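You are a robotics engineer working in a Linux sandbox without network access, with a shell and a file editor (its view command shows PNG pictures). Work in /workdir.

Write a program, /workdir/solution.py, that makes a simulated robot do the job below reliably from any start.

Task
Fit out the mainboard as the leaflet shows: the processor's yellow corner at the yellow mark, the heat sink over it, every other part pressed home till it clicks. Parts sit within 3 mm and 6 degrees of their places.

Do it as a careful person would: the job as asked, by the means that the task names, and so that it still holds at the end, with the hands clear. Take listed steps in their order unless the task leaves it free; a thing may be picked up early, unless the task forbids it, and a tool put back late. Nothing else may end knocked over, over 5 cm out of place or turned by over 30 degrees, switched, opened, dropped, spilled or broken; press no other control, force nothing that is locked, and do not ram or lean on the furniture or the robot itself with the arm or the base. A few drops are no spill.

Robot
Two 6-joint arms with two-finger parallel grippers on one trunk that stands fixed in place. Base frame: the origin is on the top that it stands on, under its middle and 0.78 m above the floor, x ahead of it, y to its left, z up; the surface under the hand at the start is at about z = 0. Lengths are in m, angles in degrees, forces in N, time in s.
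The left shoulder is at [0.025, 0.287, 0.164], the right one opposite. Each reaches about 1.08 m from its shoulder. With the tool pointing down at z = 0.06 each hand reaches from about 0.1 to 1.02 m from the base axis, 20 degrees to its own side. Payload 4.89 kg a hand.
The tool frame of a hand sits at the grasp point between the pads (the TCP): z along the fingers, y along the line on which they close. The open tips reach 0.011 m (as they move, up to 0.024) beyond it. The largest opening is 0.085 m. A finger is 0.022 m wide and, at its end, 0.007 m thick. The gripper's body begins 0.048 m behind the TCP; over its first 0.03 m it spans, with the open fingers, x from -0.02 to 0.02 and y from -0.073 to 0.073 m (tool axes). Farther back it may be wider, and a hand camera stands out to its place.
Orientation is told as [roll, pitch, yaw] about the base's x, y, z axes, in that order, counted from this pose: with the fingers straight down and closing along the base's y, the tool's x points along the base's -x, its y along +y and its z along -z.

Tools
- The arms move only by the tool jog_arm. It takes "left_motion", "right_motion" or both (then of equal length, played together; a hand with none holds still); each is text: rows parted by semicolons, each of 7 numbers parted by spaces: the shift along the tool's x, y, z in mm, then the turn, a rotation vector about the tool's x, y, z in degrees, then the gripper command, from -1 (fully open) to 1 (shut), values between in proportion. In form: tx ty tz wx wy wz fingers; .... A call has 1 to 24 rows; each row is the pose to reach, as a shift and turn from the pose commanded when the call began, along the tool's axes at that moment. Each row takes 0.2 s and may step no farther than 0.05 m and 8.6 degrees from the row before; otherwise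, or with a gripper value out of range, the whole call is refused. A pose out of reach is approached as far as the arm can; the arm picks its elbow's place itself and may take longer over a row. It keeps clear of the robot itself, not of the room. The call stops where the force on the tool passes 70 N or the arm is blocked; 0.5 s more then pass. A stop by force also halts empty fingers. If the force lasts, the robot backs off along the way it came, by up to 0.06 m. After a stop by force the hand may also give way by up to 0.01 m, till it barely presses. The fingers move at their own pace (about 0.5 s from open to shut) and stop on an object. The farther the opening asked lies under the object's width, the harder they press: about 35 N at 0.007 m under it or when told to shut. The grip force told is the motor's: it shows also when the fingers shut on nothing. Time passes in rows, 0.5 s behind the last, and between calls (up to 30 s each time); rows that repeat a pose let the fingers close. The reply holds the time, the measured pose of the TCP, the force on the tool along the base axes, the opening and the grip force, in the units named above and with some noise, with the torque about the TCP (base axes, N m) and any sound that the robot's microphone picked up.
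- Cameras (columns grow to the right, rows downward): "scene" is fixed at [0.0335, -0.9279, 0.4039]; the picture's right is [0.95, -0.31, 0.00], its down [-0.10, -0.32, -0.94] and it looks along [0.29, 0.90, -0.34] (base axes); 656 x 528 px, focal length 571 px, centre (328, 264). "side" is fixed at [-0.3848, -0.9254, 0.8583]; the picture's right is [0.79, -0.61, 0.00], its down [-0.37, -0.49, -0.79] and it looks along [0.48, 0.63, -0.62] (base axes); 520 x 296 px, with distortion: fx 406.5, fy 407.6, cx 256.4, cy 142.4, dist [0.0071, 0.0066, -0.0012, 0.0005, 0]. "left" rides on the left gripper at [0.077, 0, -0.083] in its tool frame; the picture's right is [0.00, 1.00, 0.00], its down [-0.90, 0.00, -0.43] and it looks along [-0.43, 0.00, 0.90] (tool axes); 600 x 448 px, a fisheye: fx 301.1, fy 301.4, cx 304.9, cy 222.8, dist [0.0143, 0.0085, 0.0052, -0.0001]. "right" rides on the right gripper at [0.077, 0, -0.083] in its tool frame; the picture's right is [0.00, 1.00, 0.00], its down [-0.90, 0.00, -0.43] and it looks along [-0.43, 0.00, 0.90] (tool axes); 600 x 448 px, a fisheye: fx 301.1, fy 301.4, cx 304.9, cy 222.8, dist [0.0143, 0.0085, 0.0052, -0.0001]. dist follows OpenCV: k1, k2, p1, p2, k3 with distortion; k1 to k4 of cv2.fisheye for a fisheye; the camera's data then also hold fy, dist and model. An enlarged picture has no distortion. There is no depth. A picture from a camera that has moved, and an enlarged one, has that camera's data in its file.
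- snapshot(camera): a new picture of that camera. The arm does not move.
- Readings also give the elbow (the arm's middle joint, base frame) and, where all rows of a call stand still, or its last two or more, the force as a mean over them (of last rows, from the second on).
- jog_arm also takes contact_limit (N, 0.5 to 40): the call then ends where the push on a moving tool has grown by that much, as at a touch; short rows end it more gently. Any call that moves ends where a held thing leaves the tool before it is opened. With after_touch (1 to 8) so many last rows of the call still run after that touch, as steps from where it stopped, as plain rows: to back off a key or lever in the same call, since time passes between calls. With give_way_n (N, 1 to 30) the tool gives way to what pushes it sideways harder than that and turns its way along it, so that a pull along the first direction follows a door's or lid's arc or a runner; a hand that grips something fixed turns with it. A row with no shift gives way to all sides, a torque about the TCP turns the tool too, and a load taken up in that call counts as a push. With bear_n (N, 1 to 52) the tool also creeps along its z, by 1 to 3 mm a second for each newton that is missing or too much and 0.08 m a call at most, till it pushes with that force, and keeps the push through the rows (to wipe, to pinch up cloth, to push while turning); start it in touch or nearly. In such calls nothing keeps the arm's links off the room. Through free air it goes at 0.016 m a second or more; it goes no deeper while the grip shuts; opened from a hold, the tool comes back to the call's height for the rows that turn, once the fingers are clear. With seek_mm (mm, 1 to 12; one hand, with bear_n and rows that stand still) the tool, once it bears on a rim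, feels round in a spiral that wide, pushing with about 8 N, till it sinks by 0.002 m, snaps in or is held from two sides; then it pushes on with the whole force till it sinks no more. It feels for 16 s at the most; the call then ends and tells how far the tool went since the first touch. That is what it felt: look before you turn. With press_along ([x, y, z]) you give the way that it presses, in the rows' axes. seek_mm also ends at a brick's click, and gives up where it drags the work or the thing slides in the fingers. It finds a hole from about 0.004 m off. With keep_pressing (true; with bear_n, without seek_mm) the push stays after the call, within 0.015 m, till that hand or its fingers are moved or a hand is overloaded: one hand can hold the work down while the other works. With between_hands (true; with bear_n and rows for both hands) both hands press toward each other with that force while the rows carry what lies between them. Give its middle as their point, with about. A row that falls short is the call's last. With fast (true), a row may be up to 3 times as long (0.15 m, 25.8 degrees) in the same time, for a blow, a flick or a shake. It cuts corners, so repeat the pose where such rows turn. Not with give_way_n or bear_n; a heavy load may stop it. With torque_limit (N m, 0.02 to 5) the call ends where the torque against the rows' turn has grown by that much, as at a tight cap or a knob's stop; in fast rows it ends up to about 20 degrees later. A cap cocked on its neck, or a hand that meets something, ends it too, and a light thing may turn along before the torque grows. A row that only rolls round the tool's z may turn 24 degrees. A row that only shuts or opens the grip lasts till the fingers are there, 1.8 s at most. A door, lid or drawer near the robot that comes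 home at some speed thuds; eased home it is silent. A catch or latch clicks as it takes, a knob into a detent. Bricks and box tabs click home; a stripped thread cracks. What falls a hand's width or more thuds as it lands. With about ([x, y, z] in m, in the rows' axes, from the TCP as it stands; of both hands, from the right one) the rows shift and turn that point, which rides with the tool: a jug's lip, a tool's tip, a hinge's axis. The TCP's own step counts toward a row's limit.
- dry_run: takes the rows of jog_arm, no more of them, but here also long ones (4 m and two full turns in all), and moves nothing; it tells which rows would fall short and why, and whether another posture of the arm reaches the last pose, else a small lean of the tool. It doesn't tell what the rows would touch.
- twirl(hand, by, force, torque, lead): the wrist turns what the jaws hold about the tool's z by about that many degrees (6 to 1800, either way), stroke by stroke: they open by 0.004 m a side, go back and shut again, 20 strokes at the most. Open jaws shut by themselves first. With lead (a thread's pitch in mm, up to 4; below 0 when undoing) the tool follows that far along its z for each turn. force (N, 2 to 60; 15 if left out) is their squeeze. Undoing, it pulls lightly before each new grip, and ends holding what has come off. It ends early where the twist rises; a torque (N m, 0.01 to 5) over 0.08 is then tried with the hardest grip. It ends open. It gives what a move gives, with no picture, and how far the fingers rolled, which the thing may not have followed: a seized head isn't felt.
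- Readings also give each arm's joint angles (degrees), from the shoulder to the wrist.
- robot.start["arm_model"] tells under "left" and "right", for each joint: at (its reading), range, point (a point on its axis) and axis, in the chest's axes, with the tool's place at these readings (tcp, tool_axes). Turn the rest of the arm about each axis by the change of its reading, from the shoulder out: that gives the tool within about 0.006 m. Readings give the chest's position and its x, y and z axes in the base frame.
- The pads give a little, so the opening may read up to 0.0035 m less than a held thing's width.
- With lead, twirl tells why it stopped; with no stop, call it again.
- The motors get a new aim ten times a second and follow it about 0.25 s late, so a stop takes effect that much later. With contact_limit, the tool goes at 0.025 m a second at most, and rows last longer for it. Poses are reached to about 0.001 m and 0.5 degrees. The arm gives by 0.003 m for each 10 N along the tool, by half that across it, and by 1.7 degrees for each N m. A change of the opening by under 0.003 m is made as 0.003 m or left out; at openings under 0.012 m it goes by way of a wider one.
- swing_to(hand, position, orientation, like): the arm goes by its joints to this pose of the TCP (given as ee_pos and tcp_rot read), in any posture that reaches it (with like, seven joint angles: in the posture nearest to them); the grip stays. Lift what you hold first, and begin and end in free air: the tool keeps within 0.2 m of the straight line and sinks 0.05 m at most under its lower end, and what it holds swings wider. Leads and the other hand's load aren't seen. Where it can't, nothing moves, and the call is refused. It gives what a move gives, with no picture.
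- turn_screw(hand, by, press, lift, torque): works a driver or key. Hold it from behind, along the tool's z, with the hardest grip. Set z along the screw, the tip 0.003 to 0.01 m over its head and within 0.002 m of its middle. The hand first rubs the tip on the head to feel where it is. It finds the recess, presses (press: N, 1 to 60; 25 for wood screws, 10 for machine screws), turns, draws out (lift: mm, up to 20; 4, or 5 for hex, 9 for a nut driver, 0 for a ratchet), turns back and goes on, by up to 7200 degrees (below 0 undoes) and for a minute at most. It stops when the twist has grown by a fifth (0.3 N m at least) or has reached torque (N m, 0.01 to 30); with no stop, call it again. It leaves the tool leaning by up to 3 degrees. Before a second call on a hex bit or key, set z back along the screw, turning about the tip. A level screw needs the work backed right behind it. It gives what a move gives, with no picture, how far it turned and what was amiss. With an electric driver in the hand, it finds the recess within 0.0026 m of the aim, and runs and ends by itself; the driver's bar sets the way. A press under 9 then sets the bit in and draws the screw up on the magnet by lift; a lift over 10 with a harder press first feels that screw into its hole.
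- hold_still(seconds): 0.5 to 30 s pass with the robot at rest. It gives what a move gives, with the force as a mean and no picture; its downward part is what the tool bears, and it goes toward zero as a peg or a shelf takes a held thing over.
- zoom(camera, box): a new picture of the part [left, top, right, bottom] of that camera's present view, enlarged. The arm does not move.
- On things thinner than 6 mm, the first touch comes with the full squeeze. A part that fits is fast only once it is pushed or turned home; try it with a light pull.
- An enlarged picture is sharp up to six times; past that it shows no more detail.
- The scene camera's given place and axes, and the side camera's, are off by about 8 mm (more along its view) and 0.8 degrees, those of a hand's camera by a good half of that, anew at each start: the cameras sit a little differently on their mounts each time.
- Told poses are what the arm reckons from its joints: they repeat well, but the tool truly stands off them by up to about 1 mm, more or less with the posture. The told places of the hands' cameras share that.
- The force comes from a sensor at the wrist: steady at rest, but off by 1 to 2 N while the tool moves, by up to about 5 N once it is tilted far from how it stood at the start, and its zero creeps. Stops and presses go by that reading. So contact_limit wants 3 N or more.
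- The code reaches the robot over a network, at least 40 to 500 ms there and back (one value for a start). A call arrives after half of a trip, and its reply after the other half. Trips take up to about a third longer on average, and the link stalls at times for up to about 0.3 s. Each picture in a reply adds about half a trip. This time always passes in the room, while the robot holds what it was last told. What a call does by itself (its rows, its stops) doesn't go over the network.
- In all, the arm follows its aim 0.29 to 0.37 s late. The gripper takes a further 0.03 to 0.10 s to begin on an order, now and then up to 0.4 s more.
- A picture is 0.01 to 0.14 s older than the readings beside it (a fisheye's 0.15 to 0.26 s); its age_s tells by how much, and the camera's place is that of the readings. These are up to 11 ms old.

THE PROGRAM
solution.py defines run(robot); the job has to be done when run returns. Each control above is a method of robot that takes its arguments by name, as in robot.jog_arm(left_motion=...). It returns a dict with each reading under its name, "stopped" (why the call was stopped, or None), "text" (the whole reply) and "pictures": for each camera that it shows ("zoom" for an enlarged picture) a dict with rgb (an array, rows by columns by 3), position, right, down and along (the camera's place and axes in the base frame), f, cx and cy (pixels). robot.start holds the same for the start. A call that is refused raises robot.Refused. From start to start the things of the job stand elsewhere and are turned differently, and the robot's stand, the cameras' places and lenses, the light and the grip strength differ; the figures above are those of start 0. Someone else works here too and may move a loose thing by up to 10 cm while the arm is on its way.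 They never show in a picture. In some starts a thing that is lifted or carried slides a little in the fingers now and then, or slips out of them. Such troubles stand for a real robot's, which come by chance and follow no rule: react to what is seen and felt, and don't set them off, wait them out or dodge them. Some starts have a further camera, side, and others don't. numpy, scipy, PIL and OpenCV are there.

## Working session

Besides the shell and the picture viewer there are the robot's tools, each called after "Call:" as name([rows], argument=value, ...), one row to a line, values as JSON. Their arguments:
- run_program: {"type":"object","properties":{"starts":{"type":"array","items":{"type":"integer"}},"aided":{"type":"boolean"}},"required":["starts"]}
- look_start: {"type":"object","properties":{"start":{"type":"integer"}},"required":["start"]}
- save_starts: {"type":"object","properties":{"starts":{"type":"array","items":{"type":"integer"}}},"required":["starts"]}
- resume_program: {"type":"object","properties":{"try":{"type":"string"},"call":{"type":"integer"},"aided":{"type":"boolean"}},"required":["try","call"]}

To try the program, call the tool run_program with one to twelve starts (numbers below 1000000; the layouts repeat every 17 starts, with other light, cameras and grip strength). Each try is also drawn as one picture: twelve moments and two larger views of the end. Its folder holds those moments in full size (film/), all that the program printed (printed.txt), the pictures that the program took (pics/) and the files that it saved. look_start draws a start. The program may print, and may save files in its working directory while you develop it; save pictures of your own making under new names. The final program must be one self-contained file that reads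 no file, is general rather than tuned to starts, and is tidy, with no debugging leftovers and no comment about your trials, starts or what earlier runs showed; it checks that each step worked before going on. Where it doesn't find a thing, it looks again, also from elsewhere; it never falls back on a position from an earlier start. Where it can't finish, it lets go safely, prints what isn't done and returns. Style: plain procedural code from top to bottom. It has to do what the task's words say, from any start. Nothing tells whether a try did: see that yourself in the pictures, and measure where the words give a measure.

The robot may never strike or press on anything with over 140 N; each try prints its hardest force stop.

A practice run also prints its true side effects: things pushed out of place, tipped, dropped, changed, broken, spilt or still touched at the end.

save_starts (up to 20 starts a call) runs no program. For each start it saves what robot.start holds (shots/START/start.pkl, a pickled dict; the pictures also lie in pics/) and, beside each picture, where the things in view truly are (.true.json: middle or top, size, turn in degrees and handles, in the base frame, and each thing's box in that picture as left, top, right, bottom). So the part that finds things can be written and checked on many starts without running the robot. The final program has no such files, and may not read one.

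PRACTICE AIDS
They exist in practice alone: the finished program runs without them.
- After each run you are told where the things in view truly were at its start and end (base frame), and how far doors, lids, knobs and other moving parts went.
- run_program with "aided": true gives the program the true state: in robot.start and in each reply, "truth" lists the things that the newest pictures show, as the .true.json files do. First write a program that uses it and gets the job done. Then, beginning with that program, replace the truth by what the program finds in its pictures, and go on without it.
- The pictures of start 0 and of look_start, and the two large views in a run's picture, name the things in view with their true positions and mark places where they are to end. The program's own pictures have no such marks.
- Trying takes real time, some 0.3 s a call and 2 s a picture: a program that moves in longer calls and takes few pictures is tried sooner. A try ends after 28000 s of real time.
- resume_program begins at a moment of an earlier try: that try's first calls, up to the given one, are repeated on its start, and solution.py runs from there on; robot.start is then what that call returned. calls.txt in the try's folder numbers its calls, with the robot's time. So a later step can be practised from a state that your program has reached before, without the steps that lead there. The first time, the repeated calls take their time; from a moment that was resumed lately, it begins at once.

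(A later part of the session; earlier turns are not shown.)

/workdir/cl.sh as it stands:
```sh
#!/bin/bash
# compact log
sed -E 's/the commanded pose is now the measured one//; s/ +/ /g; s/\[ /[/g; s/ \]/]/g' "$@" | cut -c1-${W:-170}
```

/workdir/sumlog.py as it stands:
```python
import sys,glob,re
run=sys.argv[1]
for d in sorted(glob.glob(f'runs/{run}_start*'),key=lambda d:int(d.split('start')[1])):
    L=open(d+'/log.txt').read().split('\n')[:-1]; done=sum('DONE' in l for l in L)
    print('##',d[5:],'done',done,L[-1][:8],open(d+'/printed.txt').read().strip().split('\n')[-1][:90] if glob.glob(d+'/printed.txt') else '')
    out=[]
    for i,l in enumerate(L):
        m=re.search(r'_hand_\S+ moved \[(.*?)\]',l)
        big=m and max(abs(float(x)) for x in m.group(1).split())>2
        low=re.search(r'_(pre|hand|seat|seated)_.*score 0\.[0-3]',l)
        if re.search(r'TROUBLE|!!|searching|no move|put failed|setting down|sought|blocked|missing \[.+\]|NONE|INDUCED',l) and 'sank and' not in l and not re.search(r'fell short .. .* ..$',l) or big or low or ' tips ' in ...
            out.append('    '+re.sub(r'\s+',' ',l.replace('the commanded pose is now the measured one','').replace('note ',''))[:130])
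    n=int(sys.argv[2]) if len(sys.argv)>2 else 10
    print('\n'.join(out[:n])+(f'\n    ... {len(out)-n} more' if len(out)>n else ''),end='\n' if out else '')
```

Call:
run_program(starts=[51,52,55,56,58,62,64,74,76,77], aided=true)

```text
start 51: the program ran to its end; ended at 1759 s after 1091 calls; force stops 0; side effects: none; picture: runs/034_start51/film.png
truly, at the start (base frame, m): processor middle [0.288, -0.214, 0.017], turned -89.0 degrees; round heat sink middle [0.526, -0.253, 0.018], turned -93.0 degrees; chipset heat sink middle [0.309, -0.4, 0.013], turned -123.0 degrees; regulator heat sink middle [0.339, -0.17, 0.012], turned 10.0 degrees; regulator heat sink middle [0.335, -0.263, 0.015], turned 88.0 degrees; coin cell middle [0.289, -0.272, 0.017], turned -89.0 degrees; beeper middle [0.634, -0.313, 0.007], turned 167.0 degrees; red memory stick middle [0.233, 0.27, 0.026], turned -76.0 degrees; red memory stick middle [0.24, 0.244, 0.026], turned -76.0 degrees; red memory stick middle [0.246, 0.218, 0.026], turned -76.0 degrees; red memory stick middle [0.253, 0.192, 0.026], turned -76.0 degrees; push pin middle [0.372, -0.452, 0.007], turned -112.0 degrees; push pin middle [0.21, -0.436, 0.007], turned -57.0 degrees; push pin middle [0.509, -0.155, 0.007], turned -125.0 degrees; push pin middle [0.449, -0.173, 0.007], turned 117.0 degrees; processor fan middle [0.49, -0.385, 0.008], turned 95.0 degrees
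truly, at the end (base frame, m): processor middle [0.395, 0.0, 0.019], turned -90.0 degrees; round heat sink middle [0.395, 0.001, 0.039], turned -90.0 degrees; chipset heat sink middle [0.28, -0.08, 0.023], turned -90.0 degrees; regulator heat sink middle [0.46, -0.026, 0.026], turned 90.0 degrees; regulator heat sink middle [0.46, 0.026, 0.026], turned -90.0 degrees; coin cell middle [0.266, -0.026, 0.019], turned -82.0 degrees; beeper middle [0.304, -0.046, 0.022], turned -16.0 degrees; red memory stick middle [0.39, -0.088, 0.032], turned -90.0 degrees; red memory stick middle [0.39, 0.066, 0.032], turned -90.0 degrees; red memory stick middle [0.39, 0.088, 0.032], turned -90.0 degrees; red memory stick middle [0.39, -0.065, 0.032], turned -90.0 degrees; push pin middle [0.435, -0.04, 0.032], turned -47.0 degrees; push pin middle [0.355, 0.04, 0.032], turned -4.0 degrees; push pin middle [0.435, 0.04, 0.032], turned -42.0 degrees; push pin middle [0.355, -0.04, 0.032], turned 92.0 degrees; processor fan middle [0.395, 0.001, 0.059], turned -180.0 degrees
All parts are fitted.

start 52: the program ran to its end; ended at 2030 s after 1385 calls; force stops 0; side effects: none; picture: runs/034_start52/film.png
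truly, at the start (base frame, m): processor middle [0.28, -0.222, 0.017], turned -90.0 degrees; round heat sink middle [0.48, -0.25, 0.018], turned -84.0 degrees; chipset heat sink middle [0.149, -0.237, 0.009], turned 21.0 degrees; regulator heat sink middle [0.378, -0.187, 0.014], turned -28.0 degrees; regulator heat sink middle [0.361, -0.356, 0.015], turned -135.0 degrees; coin cell middle [0.28, -0.28, 0.017], turned -90.0 degrees; beeper middle [0.214, -0.201, 0.007], turned 176.0 degrees; red memory stick middle [0.333, 0.284, 0.026], turned -94.0 degrees; red memory stick middle [0.331, 0.257, 0.026], turned -94.0 degrees; red memory stick middle [0.329, 0.23, 0.026], turned -94.0 degrees; red memory stick middle [0.327, 0.203, 0.026], turned -94.0 degrees; push pin middle [0.53, -0.039, 0.007], turned 118.0 degrees; push pin middle [0.531, 0.076, 0.007], turned -17.0 degrees; push pin middle [0.197, -0.07, 0.007], turned -100.0 degrees; push pin middle [0.374, -0.466, 0.007], turned 137.0 degrees; processor fan middle [0.554, -0.406, 0.008], turned 171.0 degrees
truly, at the end (base frame, m): processor middle [0.395, 0.0, 0.019], turned -90.0 degrees; round heat sink middle [0.395, 0.0, 0.039], turned -90.0 degrees; chipset heat sink middle [0.28, -0.08, 0.023], turned 90.0 degrees; regulator heat sink middle [0.46, 0.026, 0.026], turned -90.0 degrees; regulator heat sink middle [0.46, -0.026, 0.026], turned 90.0 degrees; coin cell middle [0.266, -0.026, 0.019], turned -58.0 degrees; beeper middle [0.304, -0.046, 0.022], turned 143.0 degrees; red memory stick middle [0.39, -0.065, 0.032], turned -90.0 degrees; red memory stick middle [0.39, 0.088, 0.032], turned -90.0 degrees; red memory stick middle [0.39, 0.066, 0.032], turned -90.0 degrees; red memory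 stick middle [0.39, -0.088, 0.032], turned -90.0 degrees; push pin middle [0.355, -0.04, 0.032], turned 80.0 degrees; push pin middle [0.435, -0.04, 0.032], turned 17.0 degrees; push pin middle [0.435, 0.04, 0.032], turned -46.0 degrees; push pin middle [0.355, 0.04, 0.032], turned 162.0 degrees; processor fan middle [0.395, 0.0, 0.059], turned -180.0 degrees
All parts are fitted.

start 55: the program ran to its end; ended at 1527 s after 1205 calls; force stops 0; side effects: none; picture: runs/034_start55/film.png
truly, at the start (base frame, m): processor middle [0.28, -0.222, 0.017], turned -90.0 degrees; round heat sink middle [0.471, -0.227, 0.018], turned -90.0 degrees; chipset heat sink middle [0.117, -0.258, 0.009], turned 144.0 degrees; regulator heat sink middle [0.185, -0.105, 0.007], turned -10.0 degrees; regulator heat sink middle [0.331, -0.33, 0.02], turned -90.0 degrees; coin cell middle [0.28, -0.28, 0.017], turned -90.0 degrees; beeper middle [0.465, -0.396, 0.007], turned 173.0 degrees; red memory stick middle [0.32, 0.285, 0.026], turned -88.0 degrees; red memory stick middle [0.321, 0.258, 0.026], turned -88.0 degrees; red memory stick middle [0.322, 0.231, 0.026], turned -88.0 degrees; red memory stick middle [0.323, 0.204, 0.026], turned -88.0 degrees; push pin middle [0.099, -0.061, 0.007], turned -3.0 degrees; push pin middle [0.574, -0.401, 0.007], turned -108.0 degrees; push pin middle [0.534, -0.315, 0.007], turned 145.0 degrees; push pin middle [0.513, -0.366, 0.007], turned -27.0 degrees; processor fan middle [0.33, -0.436, 0.008], turned -84.0 degrees
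truly, at the end (base frame, m): processor middle [0.395, 0.0, 0.019], turned -90.0 degrees; round heat sink middle [0.396, 0.0, 0.039], turned -90.0 degrees; chipset heat sink middle [0.28, -0.08, 0.023], turned 90.0 degrees; regulator heat sink middle [0.46, -0.026, 0.026], turned -90.0 degrees; regulator heat sink middle [0.46, 0.026, 0.026], turned -90.0 degrees; coin cell middle [0.266, -0.026, 0.019], turned -86.0 degrees; beeper middle [0.304, -0.046, 0.022], turned 107.0 degrees; red memory stick middle [0.39, -0.066, 0.032], turned -90.0 degrees; red memory stick middle [0.39, 0.088, 0.032], turned -90.0 degrees; red memory stick middle [0.39, 0.065, 0.032], turned -90.0 degrees; red memory stick middle [0.39, -0.088, 0.032], turned -90.0 degrees; push pin middle [0.435, 0.04, 0.032], turned -109.0 degrees; push pin middle [0.355, 0.04, 0.032], turned -58.0 degrees; push pin middle [0.435, -0.04, 0.032], turned 137.0 degrees; push pin middle [0.355, -0.04, 0.032], turned -51.0 degrees; processor fan middle [0.396, 0.0, 0.059], turned 0.0 degrees
All parts are fitted.

start 56: the program ran to its end; ended at 1556 s after 1088 calls; force stops 0; side effects: none; picture: runs/034_start56/film.png
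truly, at the start (base frame, m): processor middle [0.273, -0.312, 0.017], turned -90.0 degrees; round heat sink middle [0.49, -0.336, 0.018], turned -83.0 degrees; chipset heat sink middle [0.152, -0.533, 0.009], turned 150.0 degrees; regulator heat sink middle [0.324, -0.34, 0.02], turned -90.0 degrees; regulator heat sink middle [0.334, -0.404, 0.015], turned 6.0 degrees; coin cell middle [0.273, -0.37, 0.017], turned -90.0 degrees; beeper middle [0.188, -0.352, 0.007], turned -169.0 degrees; red memory stick middle [0.249, 0.164, 0.026], turned -98.0 degrees; red memory stick middle [0.246, 0.137, 0.026], turned -98.0 degrees; red memory stick middle [0.242, 0.11, 0.026], turned -98.0 degrees; red memory stick middle [0.238, 0.084, 0.026], turned -98.0 degrees; push pin middle [0.146, -0.113, 0.007], turned 68.0 degrees; push pin middle [0.258, -0.533, 0.007], turned 146.0 degrees; push pin middle [0.51, -0.478, 0.007], turned 57.0 degrees; push pin middle [0.462, -0.544, 0.007], turned 130.0 degrees; processor fan middle [0.585, -0.441, 0.008], turned -160.0 degrees
truly, at the end (base frame, m): processor middle [0.395, -0.1, 0.019], turned -90.0 degrees; round heat sink middle [0.395, -0.1, 0.039], turned -90.0 degrees; chipset heat sink middle [0.28, -0.18, 0.023], turned -90.0 degrees; regulator heat sink middle [0.46, -0.074, 0.026], turned -90.0 degrees; regulator heat sink middle [0.46, -0.126, 0.026], turned 90.0 degrees; coin cell middle [0.266, -0.126, 0.019], turned -75.0 degrees; beeper middle [0.304, -0.146, 0.022], turned 65.0 degrees; red memory stick middle [0.39, -0.012, 0.032], turned -90.0 degrees; red memory stick middle [0.39, -0.034, 0.032], turned -90.0 degrees; red memory stick middle [0.39, -0.188, 0.032], turned -90.0 degrees; red memory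 stick middle [0.39, -0.166, 0.032], turned -90.0 degrees; push pin middle [0.435, -0.06, 0.032], turned 112.0 degrees; push pin middle [0.355, -0.06, 0.032], turned -8.0 degrees; push pin middle [0.355, -0.14, 0.032], turned 26.0 degrees; push pin middle [0.435, -0.14, 0.032], turned 91.0 degrees; processor fan middle [0.395, -0.1, 0.059], turned -90.0 degrees
All parts are fitted.

start 58: the program ran to its end; ended at 1675 s after 1111 calls; force stops 0; side effects: none; picture: runs/034_start58/film.png
truly, at the start (base frame, m): processor middle [0.261, -0.225, 0.017], turned -92.0 degrees; round heat sink middle [0.479, -0.264, 0.018], turned -97.0 degrees; chipset heat sink middle [0.284, -0.338, 0.017], turned -149.0 degrees; regulator heat sink middle [0.311, -0.255, 0.02], turned -92.0 degrees; regulator heat sink middle [0.392, -0.327, 0.012], turned -82.0 degrees; coin cell middle [0.259, -0.283, 0.017], turned -92.0 degrees; beeper middle [0.475, -0.4, 0.007], turned -85.0 degrees; red memory stick middle [0.328, 0.293, 0.026], turned -98.0 degrees; red memory stick middle [0.324, 0.266, 0.026], turned -98.0 degrees; red memory stick middle [0.32, 0.239, 0.026], turned -98.0 degrees; red memory stick middle [0.316, 0.213, 0.026], turned -98.0 degrees; push pin middle [0.261, -0.402, 0.009], turned -93.0 degrees; push pin middle [0.439, -0.175, 0.007], turned 2.0 degrees; push pin middle [0.217, -0.436, 0.007], turned -62.0 degrees; push pin middle [0.162, -0.077, 0.007], turned -57.0 degrees; processor fan middle [0.603, -0.313, 0.008], turned 117.0 degrees
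truly, at the end (base frame, m): processor middle [0.395, 0.0, 0.019], turned -90.0 degrees; round heat sink middle [0.396, 0.0, 0.039], turned -90.0 degrees; chipset heat sink middle [0.28, -0.08, 0.023], turned -90.0 degrees; regulator heat sink middle [0.46, 0.026, 0.026], turned -90.0 degrees; regulator heat sink middle [0.46, -0.026, 0.026], turned -90.0 degrees; coin cell middle [0.266, -0.026, 0.019], turned -99.0 degrees; beeper middle [0.304, -0.046, 0.022], turned 10.0 degrees; red memory stick middle [0.39, 0.066, 0.032], turned -90.0 degrees; red memory stick middle [0.39, 0.088, 0.032], turned -90.0 degrees; red memory stick middle [0.39, -0.065, 0.032], turned -90.0 degrees; red memory stick middle [0.39, -0.088, 0.032], turned -90.0 degrees; push pin middle [0.435, 0.04, 0.032], turned 168.0 degrees; push pin middle [0.355, -0.04, 0.032], turned -64.0 degrees; push pin middle [0.355, 0.04, 0.032], turned -25.0 degrees; push pin middle [0.435, -0.04, 0.032], turned -21.0 degrees; processor fan middle [0.396, 0.0, 0.059], turned -180.0 degrees
All parts are fitted.

start 62: the program ran to its end; ended at 1452 s after 964 calls; force stops 0; side effects: none; picture: runs/034_start62/film.png
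truly, at the start (base frame, m): processor middle [0.28, -0.245, 0.017], turned -106.0 degrees; round heat sink middle [0.485, -0.243, 0.018], turned -109.0 degrees; chipset heat sink middle [0.269, -0.392, 0.017], turned -75.0 degrees; regulator heat sink middle [0.321, -0.286, 0.02], turned -106.0 degrees; regulator heat sink middle [0.335, -0.456, 0.011], turned 129.0 degrees; coin cell middle [0.264, -0.301, 0.017], turned -106.0 degrees; beeper middle [0.402, -0.196, 0.007], turned -122.0 degrees; red memory stick middle [0.31, 0.286, 0.026], turned -90.0 degrees; red memory stick middle [0.31, 0.259, 0.026], turned -90.0 degrees; red memory stick middle [0.311, 0.232, 0.026], turned -90.0 degrees; red memory stick middle [0.311, 0.205, 0.026], turned -90.0 degrees; push pin middle [0.193, -0.128, 0.007], turned 139.0 degrees; push pin middle [0.67, -0.24, 0.007], turned 76.0 degrees; push pin middle [0.494, -0.395, 0.007], turned -10.0 degrees; push pin middle [0.316, -0.332, 0.015], turned -91.0 degrees; processor fan middle [0.471, -0.475, 0.008], turned -101.0 degrees
truly, at the end (base frame, m): processor middle [0.395, 0.0, 0.019], turned -90.0 degrees; round heat sink middle [0.395, 0.0, 0.039], turned -90.0 degrees; chipset heat sink middle [0.28, -0.08, 0.023], turned -90.0 degrees; regulator heat sink middle [0.46, 0.026, 0.026], turned -90.0 degrees; regulator heat sink middle [0.46, -0.026, 0.026], turned -90.0 degrees; coin cell middle [0.266, -0.026, 0.019], turned -83.0 degrees; beeper middle [0.304, -0.046, 0.022], turned 122.0 degrees; red memory stick middle [0.39, -0.066, 0.032], turned -90.0 degrees; red memory stick middle [0.39, -0.088, 0.032], turned -90.0 degrees; red memory stick middle [0.39, 0.065, 0.032], turned -90.0 degrees; red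 memory stick middle [0.39, 0.088, 0.032], turned -90.0 degrees; push pin middle [0.355, 0.04, 0.032], turned 31.0 degrees; push pin middle [0.435, -0.041, 0.032], turned 53.0 degrees; push pin middle [0.435, 0.04, 0.032], turned 58.0 degrees; push pin middle [0.355, -0.04, 0.032], turned -62.0 degrees; processor fan middle [0.395, 0.0, 0.059], turned 0.0 degrees
All parts are fitted.

start 64: the program ran to its end; ended at 1507 s after 1093 calls; force stops 0; side effects: none; picture: runs/034_start64/film.png
truly, at the start (base frame, m): processor middle [0.28, -0.272, 0.017], turned -90.0 degrees; round heat sink middle [0.485, -0.295, 0.018], turned -90.0 degrees; chipset heat sink middle [0.132, -0.272, 0.009], turned -67.0 degrees; regulator heat sink middle [0.409, -0.253, 0.013], turned -95.0 degrees; regulator heat sink middle [0.335, -0.406, 0.015], turned 84.0 degrees; coin cell middle [0.28, -0.33, 0.017], turned -90.0 degrees; beeper middle [0.486, -0.501, 0.007], turned 143.0 degrees; red memory stick middle [0.249, 0.262, 0.026], turned -100.0 degrees; red memory stick middle [0.244, 0.236, 0.026], turned -100.0 degrees; red memory stick middle [0.24, 0.209, 0.026], turned -100.0 degrees; red memory stick middle [0.235, 0.182, 0.026], turned -100.0 degrees; push pin middle [0.492, -0.437, 0.007], turned 101.0 degrees; push pin middle [0.251, -0.234, 0.007], turned -92.0 degrees; push pin middle [0.694, -0.347, 0.007], turned 26.0 degrees; push pin middle [0.159, -0.333, 0.007], turned 157.0 degrees; processor fan middle [0.574, -0.355, 0.008], turned 1.0 degrees
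truly, at the end (base frame, m): processor middle [0.395, -0.05, 0.019], turned -90.0 degrees; round heat sink middle [0.395, -0.05, 0.039], turned -90.0 degrees; chipset heat sink middle [0.28, -0.13, 0.023], turned -90.0 degrees; regulator heat sink middle [0.46, -0.024, 0.026], turned -90.0 degrees; regulator heat sink middle [0.46, -0.076, 0.026], turned -90.0 degrees; coin cell middle [0.266, -0.076, 0.019], turned -82.0 degrees; beeper middle [0.304, -0.096, 0.022], turned -12.0 degrees; red memory stick middle [0.39, -0.138, 0.032], turned -90.0 degrees; red memory stick middle [0.39, 0.038, 0.032], turned -90.0 degrees; red memory stick middle [0.39, 0.015, 0.032], turned -90.0 degrees; red memory stick middle [0.39, -0.116, 0.032], turned -90.0 degrees; push pin middle [0.435, -0.01, 0.032], turned -26.0 degrees; push pin middle [0.355, -0.01, 0.032], turned 6.0 degrees; push pin middle [0.355, -0.09, 0.032], turned 23.0 degrees; push pin middle [0.435, -0.09, 0.032], turned 66.0 degrees; processor fan middle [0.395, -0.05, 0.059], turned 0.0 degrees
All parts are fitted.

start 74: the program ran to its end; ended at 1989 s after 1250 calls; force stops 0; side effects: none; picture: runs/034_start74/film.png
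truly, at the start (base frame, m): processor middle [0.243, -0.289, 0.017], turned -88.0 degrees; round heat sink middle [0.551, -0.248, 0.018], turned -80.0 degrees; chipset heat sink middle [0.2, -0.405, 0.013], turned -180.0 degrees; regulator heat sink middle [0.293, -0.273, 0.015], turned -89.0 degrees; regulator heat sink middle [0.37, -0.437, 0.015], turned 54.0 degrees; coin cell middle [0.245, -0.347, 0.017], turned -88.0 degrees; beeper middle [0.199, -0.207, 0.007], turned -114.0 degrees; red memory stick middle [0.26, 0.251, 0.026], turned -87.0 degrees; red memory stick middle [0.261, 0.224, 0.026], turned -87.0 degrees; red memory stick middle [0.262, 0.197, 0.026], turned -87.0 degrees; red memory stick middle [0.263, 0.17, 0.026], turned -87.0 degrees; push pin middle [0.175, -0.292, 0.007], turned 121.0 degrees; push pin middle [0.107, -0.091, 0.007], turned -170.0 degrees; push pin middle [0.388, -0.219, 0.007], turned 148.0 degrees; push pin middle [0.483, -0.52, 0.007], turned 119.0 degrees; processor fan middle [0.427, -0.299, 0.008], turned 60.0 degrees
truly, at the end (base frame, m): processor middle [0.345, -0.05, 0.019], turned -90.0 degrees; round heat sink middle [0.346, -0.05, 0.039], turned -90.0 degrees; chipset heat sink middle [0.23, -0.13, 0.023], turned -90.0 degrees; regulator heat sink middle [0.41, -0.024, 0.026], turned -90.0 degrees; regulator heat sink middle [0.41, -0.076, 0.026], turned 90.0 degrees; coin cell middle [0.216, -0.076, 0.019], turned -65.0 degrees; beeper middle [0.254, -0.096, 0.022], turned -39.0 degrees; red memory stick middle [0.34, -0.116, 0.032], turned -90.0 degrees; red memory stick middle [0.34, 0.015, 0.032], turned -90.0 degrees; red memory stick middle [0.34, 0.038, 0.032], turned -90.0 degrees; red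 memory stick middle [0.34, -0.138, 0.032], turned -90.0 degrees; push pin middle [0.305, -0.01, 0.032], turned 156.0 degrees; push pin middle [0.305, -0.09, 0.032], turned 122.0 degrees; push pin middle [0.385, -0.01, 0.032], turned 115.0 degrees; push pin middle [0.385, -0.09, 0.032], turned 27.0 degrees; processor fan middle [0.346, -0.05, 0.059], turned 90.0 degrees
All parts are fitted.

start 76: the program ran to its end; ended at 2075 s after 1285 calls; force stops 0; side effects: none; picture: runs/034_start76/film.png
truly, at the start (base frame, m): processor middle [0.23, -0.222, 0.017], turned -90.0 degrees; round heat sink middle [0.431, -0.238, 0.018], turned -92.0 degrees; chipset heat sink middle [0.211, -0.394, 0.016], turned -73.0 degrees; regulator heat sink middle [0.298, -0.207, 0.015], turned -151.0 degrees; regulator heat sink middle [0.323, -0.344, 0.015], turned -7.0 degrees; coin cell middle [0.23, -0.28, 0.017], turned -90.0 degrees; beeper middle [0.234, -0.153, 0.007], turned 114.0 degrees; red memory stick middle [0.224, 0.287, 0.026], turned -115.0 degrees; red memory stick middle [0.213, 0.262, 0.026], turned -115.0 degrees; red memory stick middle [0.201, 0.238, 0.026], turned -115.0 degrees; red memory stick middle [0.19, 0.213, 0.026], turned -115.0 degrees; push pin middle [0.039, -0.207, 0.007], turned -52.0 degrees; push pin middle [0.325, -0.459, 0.007], turned 166.0 degrees; push pin middle [0.407, -0.457, 0.007], turned -143.0 degrees; push pin middle [0.481, -0.367, 0.007], turned 100.0 degrees; processor fan middle [0.548, -0.356, 0.008], turned -172.0 degrees
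truly, at the end (base frame, m): processor middle [0.345, 0.0, 0.019], turned -90.0 degrees; round heat sink middle [0.345, -0.001, 0.039], turned -90.0 degrees; chipset heat sink middle [0.23, -0.08, 0.023], turned -90.0 degrees; regulator heat sink middle [0.41, 0.026, 0.026], turned -90.0 degrees; regulator heat sink middle [0.41, -0.026, 0.026], turned -90.0 degrees; coin cell middle [0.216, -0.026, 0.019], turned -78.0 degrees; beeper middle [0.254, -0.046, 0.022], turned -156.0 degrees; red memory stick middle [0.34, -0.066, 0.032], turned -90.0 degrees; red memory stick middle [0.34, -0.088, 0.032], turned -90.0 degrees; red memory stick middle [0.34, 0.065, 0.032], turned -90.0 degrees; red memory stick middle [0.34, 0.088, 0.032], turned -90.0 degrees; push pin middle [0.385, -0.04, 0.032], turned -157.0 degrees; push pin middle [0.305, -0.04, 0.032], turned -44.0 degrees; push pin middle [0.385, 0.04, 0.032], turned -46.0 degrees; push pin middle [0.305, 0.04, 0.032], turned 58.0 degrees; processor fan middle [0.345, -0.001, 0.059], turned -90.0 degrees
All parts are fitted.

start 77: the program ran to its end; ended at 755 s after 423 calls; force stops 0; side effects: none; picture: runs/034_start77/film.png
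truly, at the start (base frame, m): processor middle [0.28, -0.243, 0.017], turned -87.0 degrees; round heat sink middle [0.485, -0.233, 0.018], turned -1.0 degrees; chipset heat sink middle [0.297, -0.359, 0.017], turned 173.0 degrees; regulator heat sink middle [0.376, -0.148, 0.013], turned 177.0 degrees; regulator heat sink middle [0.38, -0.255, 0.02], turned 0.0 degrees; coin cell middle [0.284, -0.301, 0.017], turned -87.0 degrees; beeper middle [0.471, -0.347, 0.007], turned 146.0 degrees; red memory stick middle [0.231, 0.252, 0.026], turned -83.0 degrees; red memory stick middle [0.234, 0.226, 0.026], turned -83.0 degrees; red memory stick middle [0.237, 0.199, 0.026], turned -83.0 degrees; red memory stick middle [0.241, 0.172, 0.026], turned -83.0 degrees; push pin middle [0.577, -0.406, 0.007], turned 132.0 degrees; push pin middle [0.189, -0.116, 0.007], turned -61.0 degrees; push pin middle [0.254, -0.203, 0.01], turned 94.0 degrees; push pin middle [0.123, -0.259, 0.007], turned 146.0 degrees; processor fan middle [0.699, -0.243, 0.008], turned 107.0 degrees
truly, at the end (base frame, m): processor middle [0.396, 0.0, 0.019], turned -90.0 degrees; round heat sink middle [0.485, -0.233, 0.018], turned -1.0 degrees; chipset heat sink middle [0.28, -0.08, 0.023], turned -90.0 degrees; regulator heat sink middle [0.46, -0.026, 0.026], turned -90.0 degrees; regulator heat sink middle [0.46, 0.026, 0.026], turned 90.0 degrees; coin cell middle [0.258, -0.004, 0.014], turned -143.0 degrees; beeper middle [0.471, -0.347, 0.007], turned 146.0 degrees; red memory stick middle [0.231, 0.252, 0.026], turned -83.0 degrees; red memory stick middle [0.234, 0.226, 0.026], turned -83.0 degrees; red memory stick middle [0.237, 0.199, 0.026], turned -83.0 degrees; red memory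 stick middle [0.241, 0.172, 0.026], turned -83.0 degrees; push pin middle [0.577, -0.406, 0.007], turned 132.0 degrees; push pin middle [0.189, -0.116, 0.007], turned -61.0 degrees; push pin middle [0.254, -0.203, 0.01], turned 92.0 degrees; push pin middle [0.123, -0.259, 0.007], turned 146.0 degrees; processor fan middle [0.699, -0.243, 0.008], turned 107.0 degrees
Not done: coin cell, beeper, memory stick, memory stick, memory stick, memory stick, round heat sink, push pin, push pin, push pin, push pin, fan, yellow card, blue card
```

```bash
cd /workdir && python3 sumlog.py 034 14 | cut -c1-220 | head -120
```

```text
## 034_start51 done 18 [1754] n All parts are fitted.
    [1550] 171_seat_board moved [ 0.3 0.6 -0.2 0. -0. 0. ] score 0.35
    [1598] tips [259.7 72.2 90.1] F [1.5 0.5 0.2] w 24.8 
    [1640] TROUBLE blue card missed
    [1668] TROUBLE blue card missed
    [1739] tips [300.4 46.9 94.1] F [-0.6 0.1 -0.3] w 25.2 
## 034_start52 done 18 [2025] n All parts are fitted.
    [367] put failed fell short
    [368] put failed fell short
    [368] setting down None [ 460. -355. 0.]
    [370] setting down None [ 560. -155. 0.]
    [373] setting down None [ 585. -280. 0.]
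    [387] TROUBLE regulator heat sink 2 fell short
    [494] put failed doesn't go in
    [516] 059_hand_chipset moved [ 0.3 0.2 -0.8 2.3 -0.5 0.6] score 0.52 TRUE- [-0.4 -0.4 -2. ] tilt 1 before TRUE- [-0.1 -0.3 -2.8] t
    [540] put failed doesn't go in
    [540] setting down None [160. 70. 0.]
    [555] TROUBLE chipset heat sink doesn't go in
    [705] 077_seat_tray moved [ 0.5 0.2 -0.4 -0. -0. -0. ] score 0.34
    [780] !! jog left stopped in row 5 (left hand): the held thing left the tool; [] [343. 228. 140.] []
    [780] put failed stopped in row 5 (left hand): the held thing left the tool; 
    ... 22 more
## 034_start55 done 18 [1522] n All parts are fitted.
    [376] !! jog left stopped in row 12 (left hand): the held thing left the tool; [] [280. -80. 66.] []
    [376] put failed stopped in row 12 (left hand): the held thing left the tool; 
    [376] TROUBLE chipset heat sink stopped in row 12 (left hand): the held thing left the tool; 
    [376] searching chipset heat sink 0
    [522] searching beeper 0
    [526] searching beeper 1
    [535] searching beeper 2
    [595] searching beeper 3
    [798] 118_hand_stick2 moved [-0.2 0. -2.6 -0. 0.4 0. ] score 0.49 TRUE- [-0.3 0.6 -0.2] tilt 0 before TRUE- [-0.5 0.6 -2.7] tilt 0
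    [851] put failed doesn't go in
    [872] 126_hand_stick3 moved [-1.4 -0.4 -5.1 -0.7 3.5 -0. ] score 0.55 TRUE- [-0. 0.6 0.1] tilt 3 before TRUE- [-1.4 0.2 -5. ] tilt
    [967] 139_hand_round moved [-0.1 0. -3.5 0. -0.3 0. ] score 0.59 TRUE- [-0.4 0.3 0.8] tilt 0 before TRUE- [-0.5 0.3 -2.6] tilt 0
    [1105] 159_seat_tray moved [ 0.1 0. -0. -0. -0. 0. ] score 0.39
    [1429] tips [260.3 71.9 90.4] F [ 0.1 -0.6 -0.3] w 25.2 
    ... 2 more
## 034_start56 done 18 [1551] n All parts are fitted.
    [1055] !! jog right stopped in row 8 (right hand): the held thing left the tool; [] [ 296. -492. 100.] []
    [1055] put failed stopped in row 8 (right hand): the held thing left the tool; 
    [1055] TROUBLE push pin 3 stopped in row 8 (right hand): the held thing left the tool; 
    [1055] searching push pin 3 0
    [1330] TROUBLE yellow card slipped out
    [1330] searching yellow card 0
    [1342] searching yellow card 1
    [1418] 180_seat_board moved [ 0.2 0.2 -0.1 0. 0. 0. ] score 0.23
    [1455] tips [259. -28.5 90.6] F [ 0. -0.4 -0.1] w 25.2 
    [1512] 188_hand_bluecard moved [-2.5 0.5 -2.2 0.9 -1.2 -0.8] score 0.57
    [1538] tips [299.4 -53.1 93.8] F [-0.5 -0.2 -0.2] w 24.8 
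## 034_start58 done 18 [1670] n All parts are fitted.
    [1114] TROUBLE push pin 3 no way there
    [1259] TROUBLE push pin 3 no way there
    [1487] 171_seat_board moved [-0.1 -0.5 0.2 -0. 0. -0. ] score 0.34
    [1531] tips [260.1 71.9 90.3] F [ 0.4 0.5 -0.3] w 25.2 
    [1551] no move blue card
    [1631] 184_hand_bluecard moved [-1.6 0.5 -2.9 0.9 -0.2 -0.7] score 0.55
    [1657] tips [300.2 47.2 94.8] F [ 0.2 0.3 -0.4] w 25.2 
## 034_start62 done 18 [1447] n All parts are fitted.
    [904] 105_seat_tray moved [-0.2 0.1 -0. -0. -0. 0. ] score 0.34
    [1350] tips [259.7 71.8 89.5] F [-0.5 -0.6 -0.3] w 24.9 
    [1433] tips [299.6 46.9 94.1] F [-0.8 -0.8 -0.2] w 25.2 
## 034_start64 done 18 [1502] n All parts are fitted.
    [311] tips [460.7 -23.6 66.4] F [-0.1 -0.1 0.5] w 0.0 touch 
    [334] tips [461. -23.9 64. ] F [0.3 0.2 0.6] w 0.0 touch 
    [662] 074_seat_board moved [ 0.1 0.2 0. -0. -0. -0. ] score 0.39
    [709] 080_seat_board moved [ 0.1 -0.2 0. 0. -0. 0. ] score 0.37
    [1001] 123_hand_pin2 moved [ 0.3 -0.1 -0. 0. 0. -0. ] score 0.28 TRUE- [ 1.2 -0.7 -0.2] tilt 0 before TRUE- [ 1.5 -0.8 -0.3] tilt 
    [1356] 169_seat_board moved [-0.4 -0.1 0.1 -0. 0. -0. ] score 0.37
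    [1400] tips [260.1 22.4 90.3] F [1.2 0.7 0.6] w 25.2 
    [1445] 176_seat_board moved [-0.2 0.3 0. -0. 0. -0. ] score 0.38
    [1461] 177_hand_bluecard moved [-2.8 0.5 -4.4 1.4 0.3 -0.6] score 0.52
    [1493] tips [299.8 -3. 95.9] F [ 0.9 0.1 -1.2] w 24.8 
## 034_start74 done 18 [1984] n All parts are fitted.
    [326] blocked [399.5 158.9 36.9] F [-0.2 1.4 0.2] w 56.3 touch 
    [328] TROUBLE regulator heat sink 1 something in the way
    [481] 054_hand_regulator2 moved [ 0. 0.4 -2.4 0.6 -0. 0. ] score 0.76 TRUE- [-0.2 -0.3 0.4] tilt 0 before TRUE- [-0.2 0.1 -2.1] ti
    [694] !! jog right stopped in row 7 (right hand): the held thing left the tool; [] [ 230. -228. 100.] []
    [694] put failed stopped in row 7 (right hand): the held thing left the tool; 
    [694] TROUBLE beeper stopped in row 7 (right hand): the held thing left the tool; 
    [694] searching beeper 0
    [965] put failed doesn't go in
    [988] 108_hand_stick2 moved [-0.7 -0.1 -3.9 0.1 -1. 0.1] score 0.56 TRUE- [-0.2 -0.4 0.4] tilt 1 before TRUE- [-0.8 -0.5 -3.6] til
    [1452] TROUBLE push pin 4 no way there
    [1480] TROUBLE push pin 4 no way there
    [1508] TROUBLE push pin 4 no way there
    [1536] TROUBLE push pin 4 no way there
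    [1564] TROUBLE push pin 4 no way there
    ... 7 more
## 034_start76 done 18 [2068] n All parts are fitted.
    [795] searching beeper 0
    [800] searching beeper 1
    [825] searching beeper 2
    [903] searching beeper 3
    [1721] 192_hand_pin4 moved [ 0.1 0.2 0. -0.2 0.1 0. ] score 0.38 TRUE- [0.7 1.9 0. ] tilt 0 before TRUE- [0.8 2.1 0. ] tilt 0
    [1880] 208_seat_board moved [ 0. -0.4 0.1 -0. 0. -0. ] score 0.34
    [1924] tips [209.8 71.1 91.1] F [ 0.4 -0.8 0.5] w 25.2 
    [2054] tips [249.9 45.9 94.8] F [ 0. -0.5 0.9] w 25.2 
## 034_start77 done 4 [724] no Not done: coin cell, beeper, memory stick, memory stick, memory stick, memory stick, round
    [346] 038_hand_regulator1 moved [-0.2 0.1 0.3 0.8 0.7 -0. ] score 0.28 TRUE- [ 1.2 -1.3 1.2] tilt 17 before TRUE- [ 1.1 -1.1 1.5] 
    [587] no move coin cell
    [620] no move coin cell
    [669] TROUBLE coin cell missed
    [716] TROUBLE coin cell missed
    [724] no move coin cell
```

```bash
cd /workdir && awk '/DONE chipset/{f=1} f' runs/034_start77/log.txt | ./cl.sh | cut -c1-260 | head -120; ls runs/034_start77
```

```text
[458] note DONE chipset heat sink
[466] 051_close_coincell 2 [0.74, 0.74, 0.74] at [284. -301.2 16.4] up [-0. 0. 1.] x [1. 0.01 0.] TRUE- [0. 0.2 0.6] tilt 0
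[466] == PLAN coin cell left (1, 0, 0) cost 2.19 to board [-129. -26. 17. 0. 0. -75.] cpu 86
[496] 052_pre_coincell moved [-0.3 0.4 -0.1 0. -0. -0.] score 0.87 TRUE- [0.3 -0.2 0.7] tilt 0
[501] down [285. -300.3 38.5] F [-0.1 0.4 0.] w 34.4 
[502] shut [285. -300.2 38.5] F [-0.2 0.3 0.2] w 20.0 
[505] lifted [284.6 -300.8 63.9] F [0. 0.4 -0.6] w 20.0 
[505] note load 0.8
[510] 054_seat_board moved [-0.5 0.3 -0.1 -0. -0. 0.] score 0.57
[510] note slid [-0. -0. -0. -0. -0.1 0.] 0.86 819
[510] 055_hand_coincell moved [-0. -0.3 0.2 -0.4 -0.1 -0.] score 0.54 TRUE- [0.5 0.1 0.8] tilt 8 before TRUE- [0.5 -0.2 1.] tilt 8
[515] touch [265.8 -25.6 43.7] F [-0.3 0.7 1.6] w 20.0 touch [0.5 -0.2 3.2 -0.1 0.1 -0.1]
[517] open [265.8 -25.6 43.7] F [-0.7 0.9 1.1] w 30.4 
[526] 056_seated_coincell moved [-0.6 0.9 -2.1 -0.1 0.5 0.2] score 0.46 TRUE- [-1.3 1.5 0.4] tilt 171
[526] note offset [-0.62 0.41 1.16 -0.06 0.69 -0.]
[531] tips [266.4 -26.1 45.6] F [0.2 0.1 2.6] w 0.0 touch 
[533] shut [265.9 -26.1 45.5] F [1.9 0.1 3.2] w 0.0 
[535] press [265.9 -26.2 44.7] F [-1.6 3.8 31.7] w 0.0 
[538] press [266. -26. 44.6] F [-1.6 -4.2 40.4] w 0.0 
[542] press [266. -25.7 44.5] F [-0.7 -5.9 49.8] w 0.0 
[546] note mending left [2.15 5.07 19.68 -1.1 0.1 -0.]
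[554] 057_seated_coincell moved [-0.1 0.5 0.8 0.1 0.2 0.1] score 0.51 TRUE- [-1.2 1. -0.4] tilt 171
[554] note offset [-0.72 0.89 1.98 0.01 0.9 0.]
[558] tips [266. -26.1 46.1] F [0.1 0.2 2.4] w 0.0 touch 
[559] shut [266. -26. 46.2] F [0.1 0.2 2.] w 0.0 
[561] press [266.3 -26.1 45.2] F [-3. 3.3 33.9] w 0.0 
[565] press [266.6 -25.9 45.2] F [0.1 -0.8 39.6] w 0.0 
[568] press [266.5 -25.6 45.1] F [2.9 -5.9 50.2] w 0.0 
[572] note mending left [6.24 -2.73 21.21 0.4 0.7 -0.1]
[580] 058_seated_coincell moved [0.3 0.4 -0.1 -0.1 -0.2 0.1] score 0.55 TRUE- [-0.5 0.6 -0.3] tilt 171
[580] note offset [-0.44 1.27 1.85 -0.08 0.73 -0.]
[587] 059_close_coincell 2 [0.93, 0.92, 0.92] at [264.1 -23.4 20.1] up [0.19 -0.13 0.97] x [0.86 0.49 -0.1] TRUE- [0.9 -0.6 -0.1] tilt 171
[587] note no move coin cell
[620] 060_close_coincell 2 [0.92, 0.91, 0.91] at [264.3 -23.6 20.3] up [0.27 -0.24 0.93] x [0.88 -0.32 -0.34] TRUE- [0.7 -0.4 -0.3] tilt 171
[620] note no move coin cell
[652] 061_close_coincell 2 [0.93, 0.91, 0.91] at [264.3 -23.7 20.7] up [0.1 -0.32 0.94] x [-0.43 -0.87 -0.25] TRUE- [0.7 -0.3 -0.7] tilt 171
[652] == PLAN coin cell left (1, 0, 1) cost 5.62 to board [-129. -26. 17. 0. 0. 90.] cpu 147
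[660] 062_pre_coincell moved [-0.2 -0.1 -0. -0. 0. 0.] score 0.83 TRUE- [0.9 -0.2 -0.7] tilt 171
[665] down [266.2 -27.9 43.5] F [1.1 -0.1 1.5] w 34.0 
[666] shut [266.2 -27.9 43.5] F [0.7 0.3 1.1] w 0.0 
[669] note TROUBLE coin cell missed
[677] 063_close_coincell 2 [0.94, 0.94, 0.94] at [251. -14.5 18.7] up [-0.55 0.34 0.76] x [-0.72 0.28 -0.64] TRUE- [1. -0.5 0.3] tilt 147
[684] 064_close_coincell 2 [1.06, 1.06, 1.0] at [251.5 -14.6 18.7] up [-0.43 0.4 0.81] x [-0.08 0.88 -0.47] TRUE- [0.5 -0.4 0.3] tilt 147
[684] == PLAN coin cell right (1, 0, 0) cost 2.19 to board [-129. -26. 17. -0. -0. -90.] cpu 151
[706] 065_pre_coincell moved [0.5 -0.3 0.3 0. 0. 0.] score 0.64 TRUE- [0. -0.1 0.] tilt 147
[711] down [242.9 -6.1 37.4] F [-3.8 2.5 4.] w 34.9 
[712] shut [243.1 -5.2 38.4] F [-4.5 2. 7.5] w 3.2 
[716] note TROUBLE coin cell missed
[724] 066_close_coincell 2 [1.01, 0.99, 0.98] at [258. -3.8 13.6] up [-0.2 -0.04 0.98] x [-0.98 -0.06 -0.21] TRUE- [0. -0.2 0.4] tilt 0
[724] note no move coin cell
001_sur.pkl
002_sur.pkl
003_sur.pkl
004_sur.pkl
005_sur.pkl
006_sur.pkl
007_sur.pkl
008_sur.pkl
009_sur.pkl
010_sur.pkl
011_sur.pkl
012_sur.pkl
013_sur.pkl
014_sur.pkl
015_sur.pkl
016_sur.pkl
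017_sur.pkl
018_sur.pkl
019_sur.pkl
020_sur.pkl
021_sur.pkl
022_sur.pkl
023_close_processora.jpg
023_close_processora.pkl
023_close_processorb.jpg
023_close_processorb.pkl
024_pre_processora.jpg
024_pre_processora.pkl
025_ref.pkl
026_seat_boarda.jpg
026_seat_boarda.pkl
027_hand_processora.jpg
027_hand_processora.pkl
028_seated_processora.jpg
028_seated_processora.pkl
028_seated_processorb.jpg
028_seated_processorb.pkl
029_close_regulator2a.jpg
029_close_regulator2a.pkl
029_close_regulator2b.jpg
029_close_regulator2b.pkl
030_pre_regulator2a.jpg
030_pre_regulator2a.pkl
031_ref.pkl
032_seat_boarda.jpg
032_seat_boarda.pkl
033_hand_regulator2a.jpg
033_hand_regulator2a.pkl
034_seated_regulator2a.jpg
034_seated_regulator2a.pkl
034_seated_regulator2b.jpg
034_seated_regulator2b.pkl
035_close_regulator1a.jpg
035_close_regulator1a.pkl
035_close_regulator1b.jpg
035_close_regulator1b.pkl
036_pre_regulator1a.jpg
036_pre_regulator1a.pkl
037_ref.pkl
038_hand_regulator1a.jpg
038_hand_regulator1a.pkl
039_close_regulator1a.jpg
039_close_regulator1a.pkl
039_close_regulator1b.jpg
039_close_regulator1b.pkl
040_pre_regulator1a.jpg
040_pre_regulator1a.pkl
041_ref.pkl
042_seat_boarda.jpg
042_seat_boarda.pkl
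043_hand_regulator1a.jpg
043_hand_regulator1a.pkl
044_seated_regulator1a.jpg
044_seated_regulator1a.pkl
044_seated_regulator1b.jpg
044_seated_regulator1b.pkl
045_close_chipseta.jpg
045_close_chipseta.pkl
045_close_chipsetb.jpg
045_close_chipsetb.pkl
046_pre_chipseta.jpg
046_pre_chipseta.pkl
047_ref.pkl
048_seat_boarda.jpg
048_seat_boarda.pkl
049_hand_chipseta.jpg
049_hand_chipseta.pkl
050_seated_chipseta.jpg
050_seated_chipseta.pkl
050_seated_chipsetb.jpg
050_seated_chipsetb.pkl
051_close_coincella.jpg
051_close_coincella.pkl
051_close_coincellb.jpg
051_close_coincellb.pkl
052_pre_coincella.jpg
052_pre_coincella.pkl
053_ref.pkl
054_seat_boarda.jpg
054_seat_boarda.pkl
055_hand_coincella.jpg
055_hand_coincella.pkl
056_seated_coincella.jpg
056_seated_coincella.pkl
056_seated_coincellb.jpg
056_seated_coincellb.pkl
057_seated_coincella.jpg
057_seated_coincella.pkl
057_seated_coincellb.jpg
057_seated_coincellb.pkl
058_seated_coincella.jpg
058_seated_coincella.pkl
058_seated_coincellb.jpg
058_seated_coincellb.pkl
059_close_coincella.jpg
059_close_coincella.pkl
059_close_coincellb.jpg
059_close_coincellb.pkl
060_close_coincella.jpg
060_close_coincella.pkl
060_close_coincellb.jpg
060_close_coincellb.pkl
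061_close_coincella.jpg
061_close_coincella.pkl
061_close_coincellb.jpg
061_close_coincellb.pkl
062_pre_coincella.jpg
062_pre_coincella.pkl
063_close_coincella.jpg
063_close_coincella.pkl
063_close_coincellb.jpg
063_close_coincellb.pkl
064_close_coincella.jpg
064_close_coincella.pkl
064_close_coincellb.jpg
064_close_coincellb.pkl
065_pre_coincella.jpg
065_pre_coincella.pkl
066_close_coincella.jpg
066_close_coincella.pkl
066_close_coincellb.jpg
066_close_coincellb.pkl
calls.txt
film
film.png
log.txt
pics
printed.txt
solution.py
state00.pk
state01.pk
state02.pk
state03.pk
state04.pk
```

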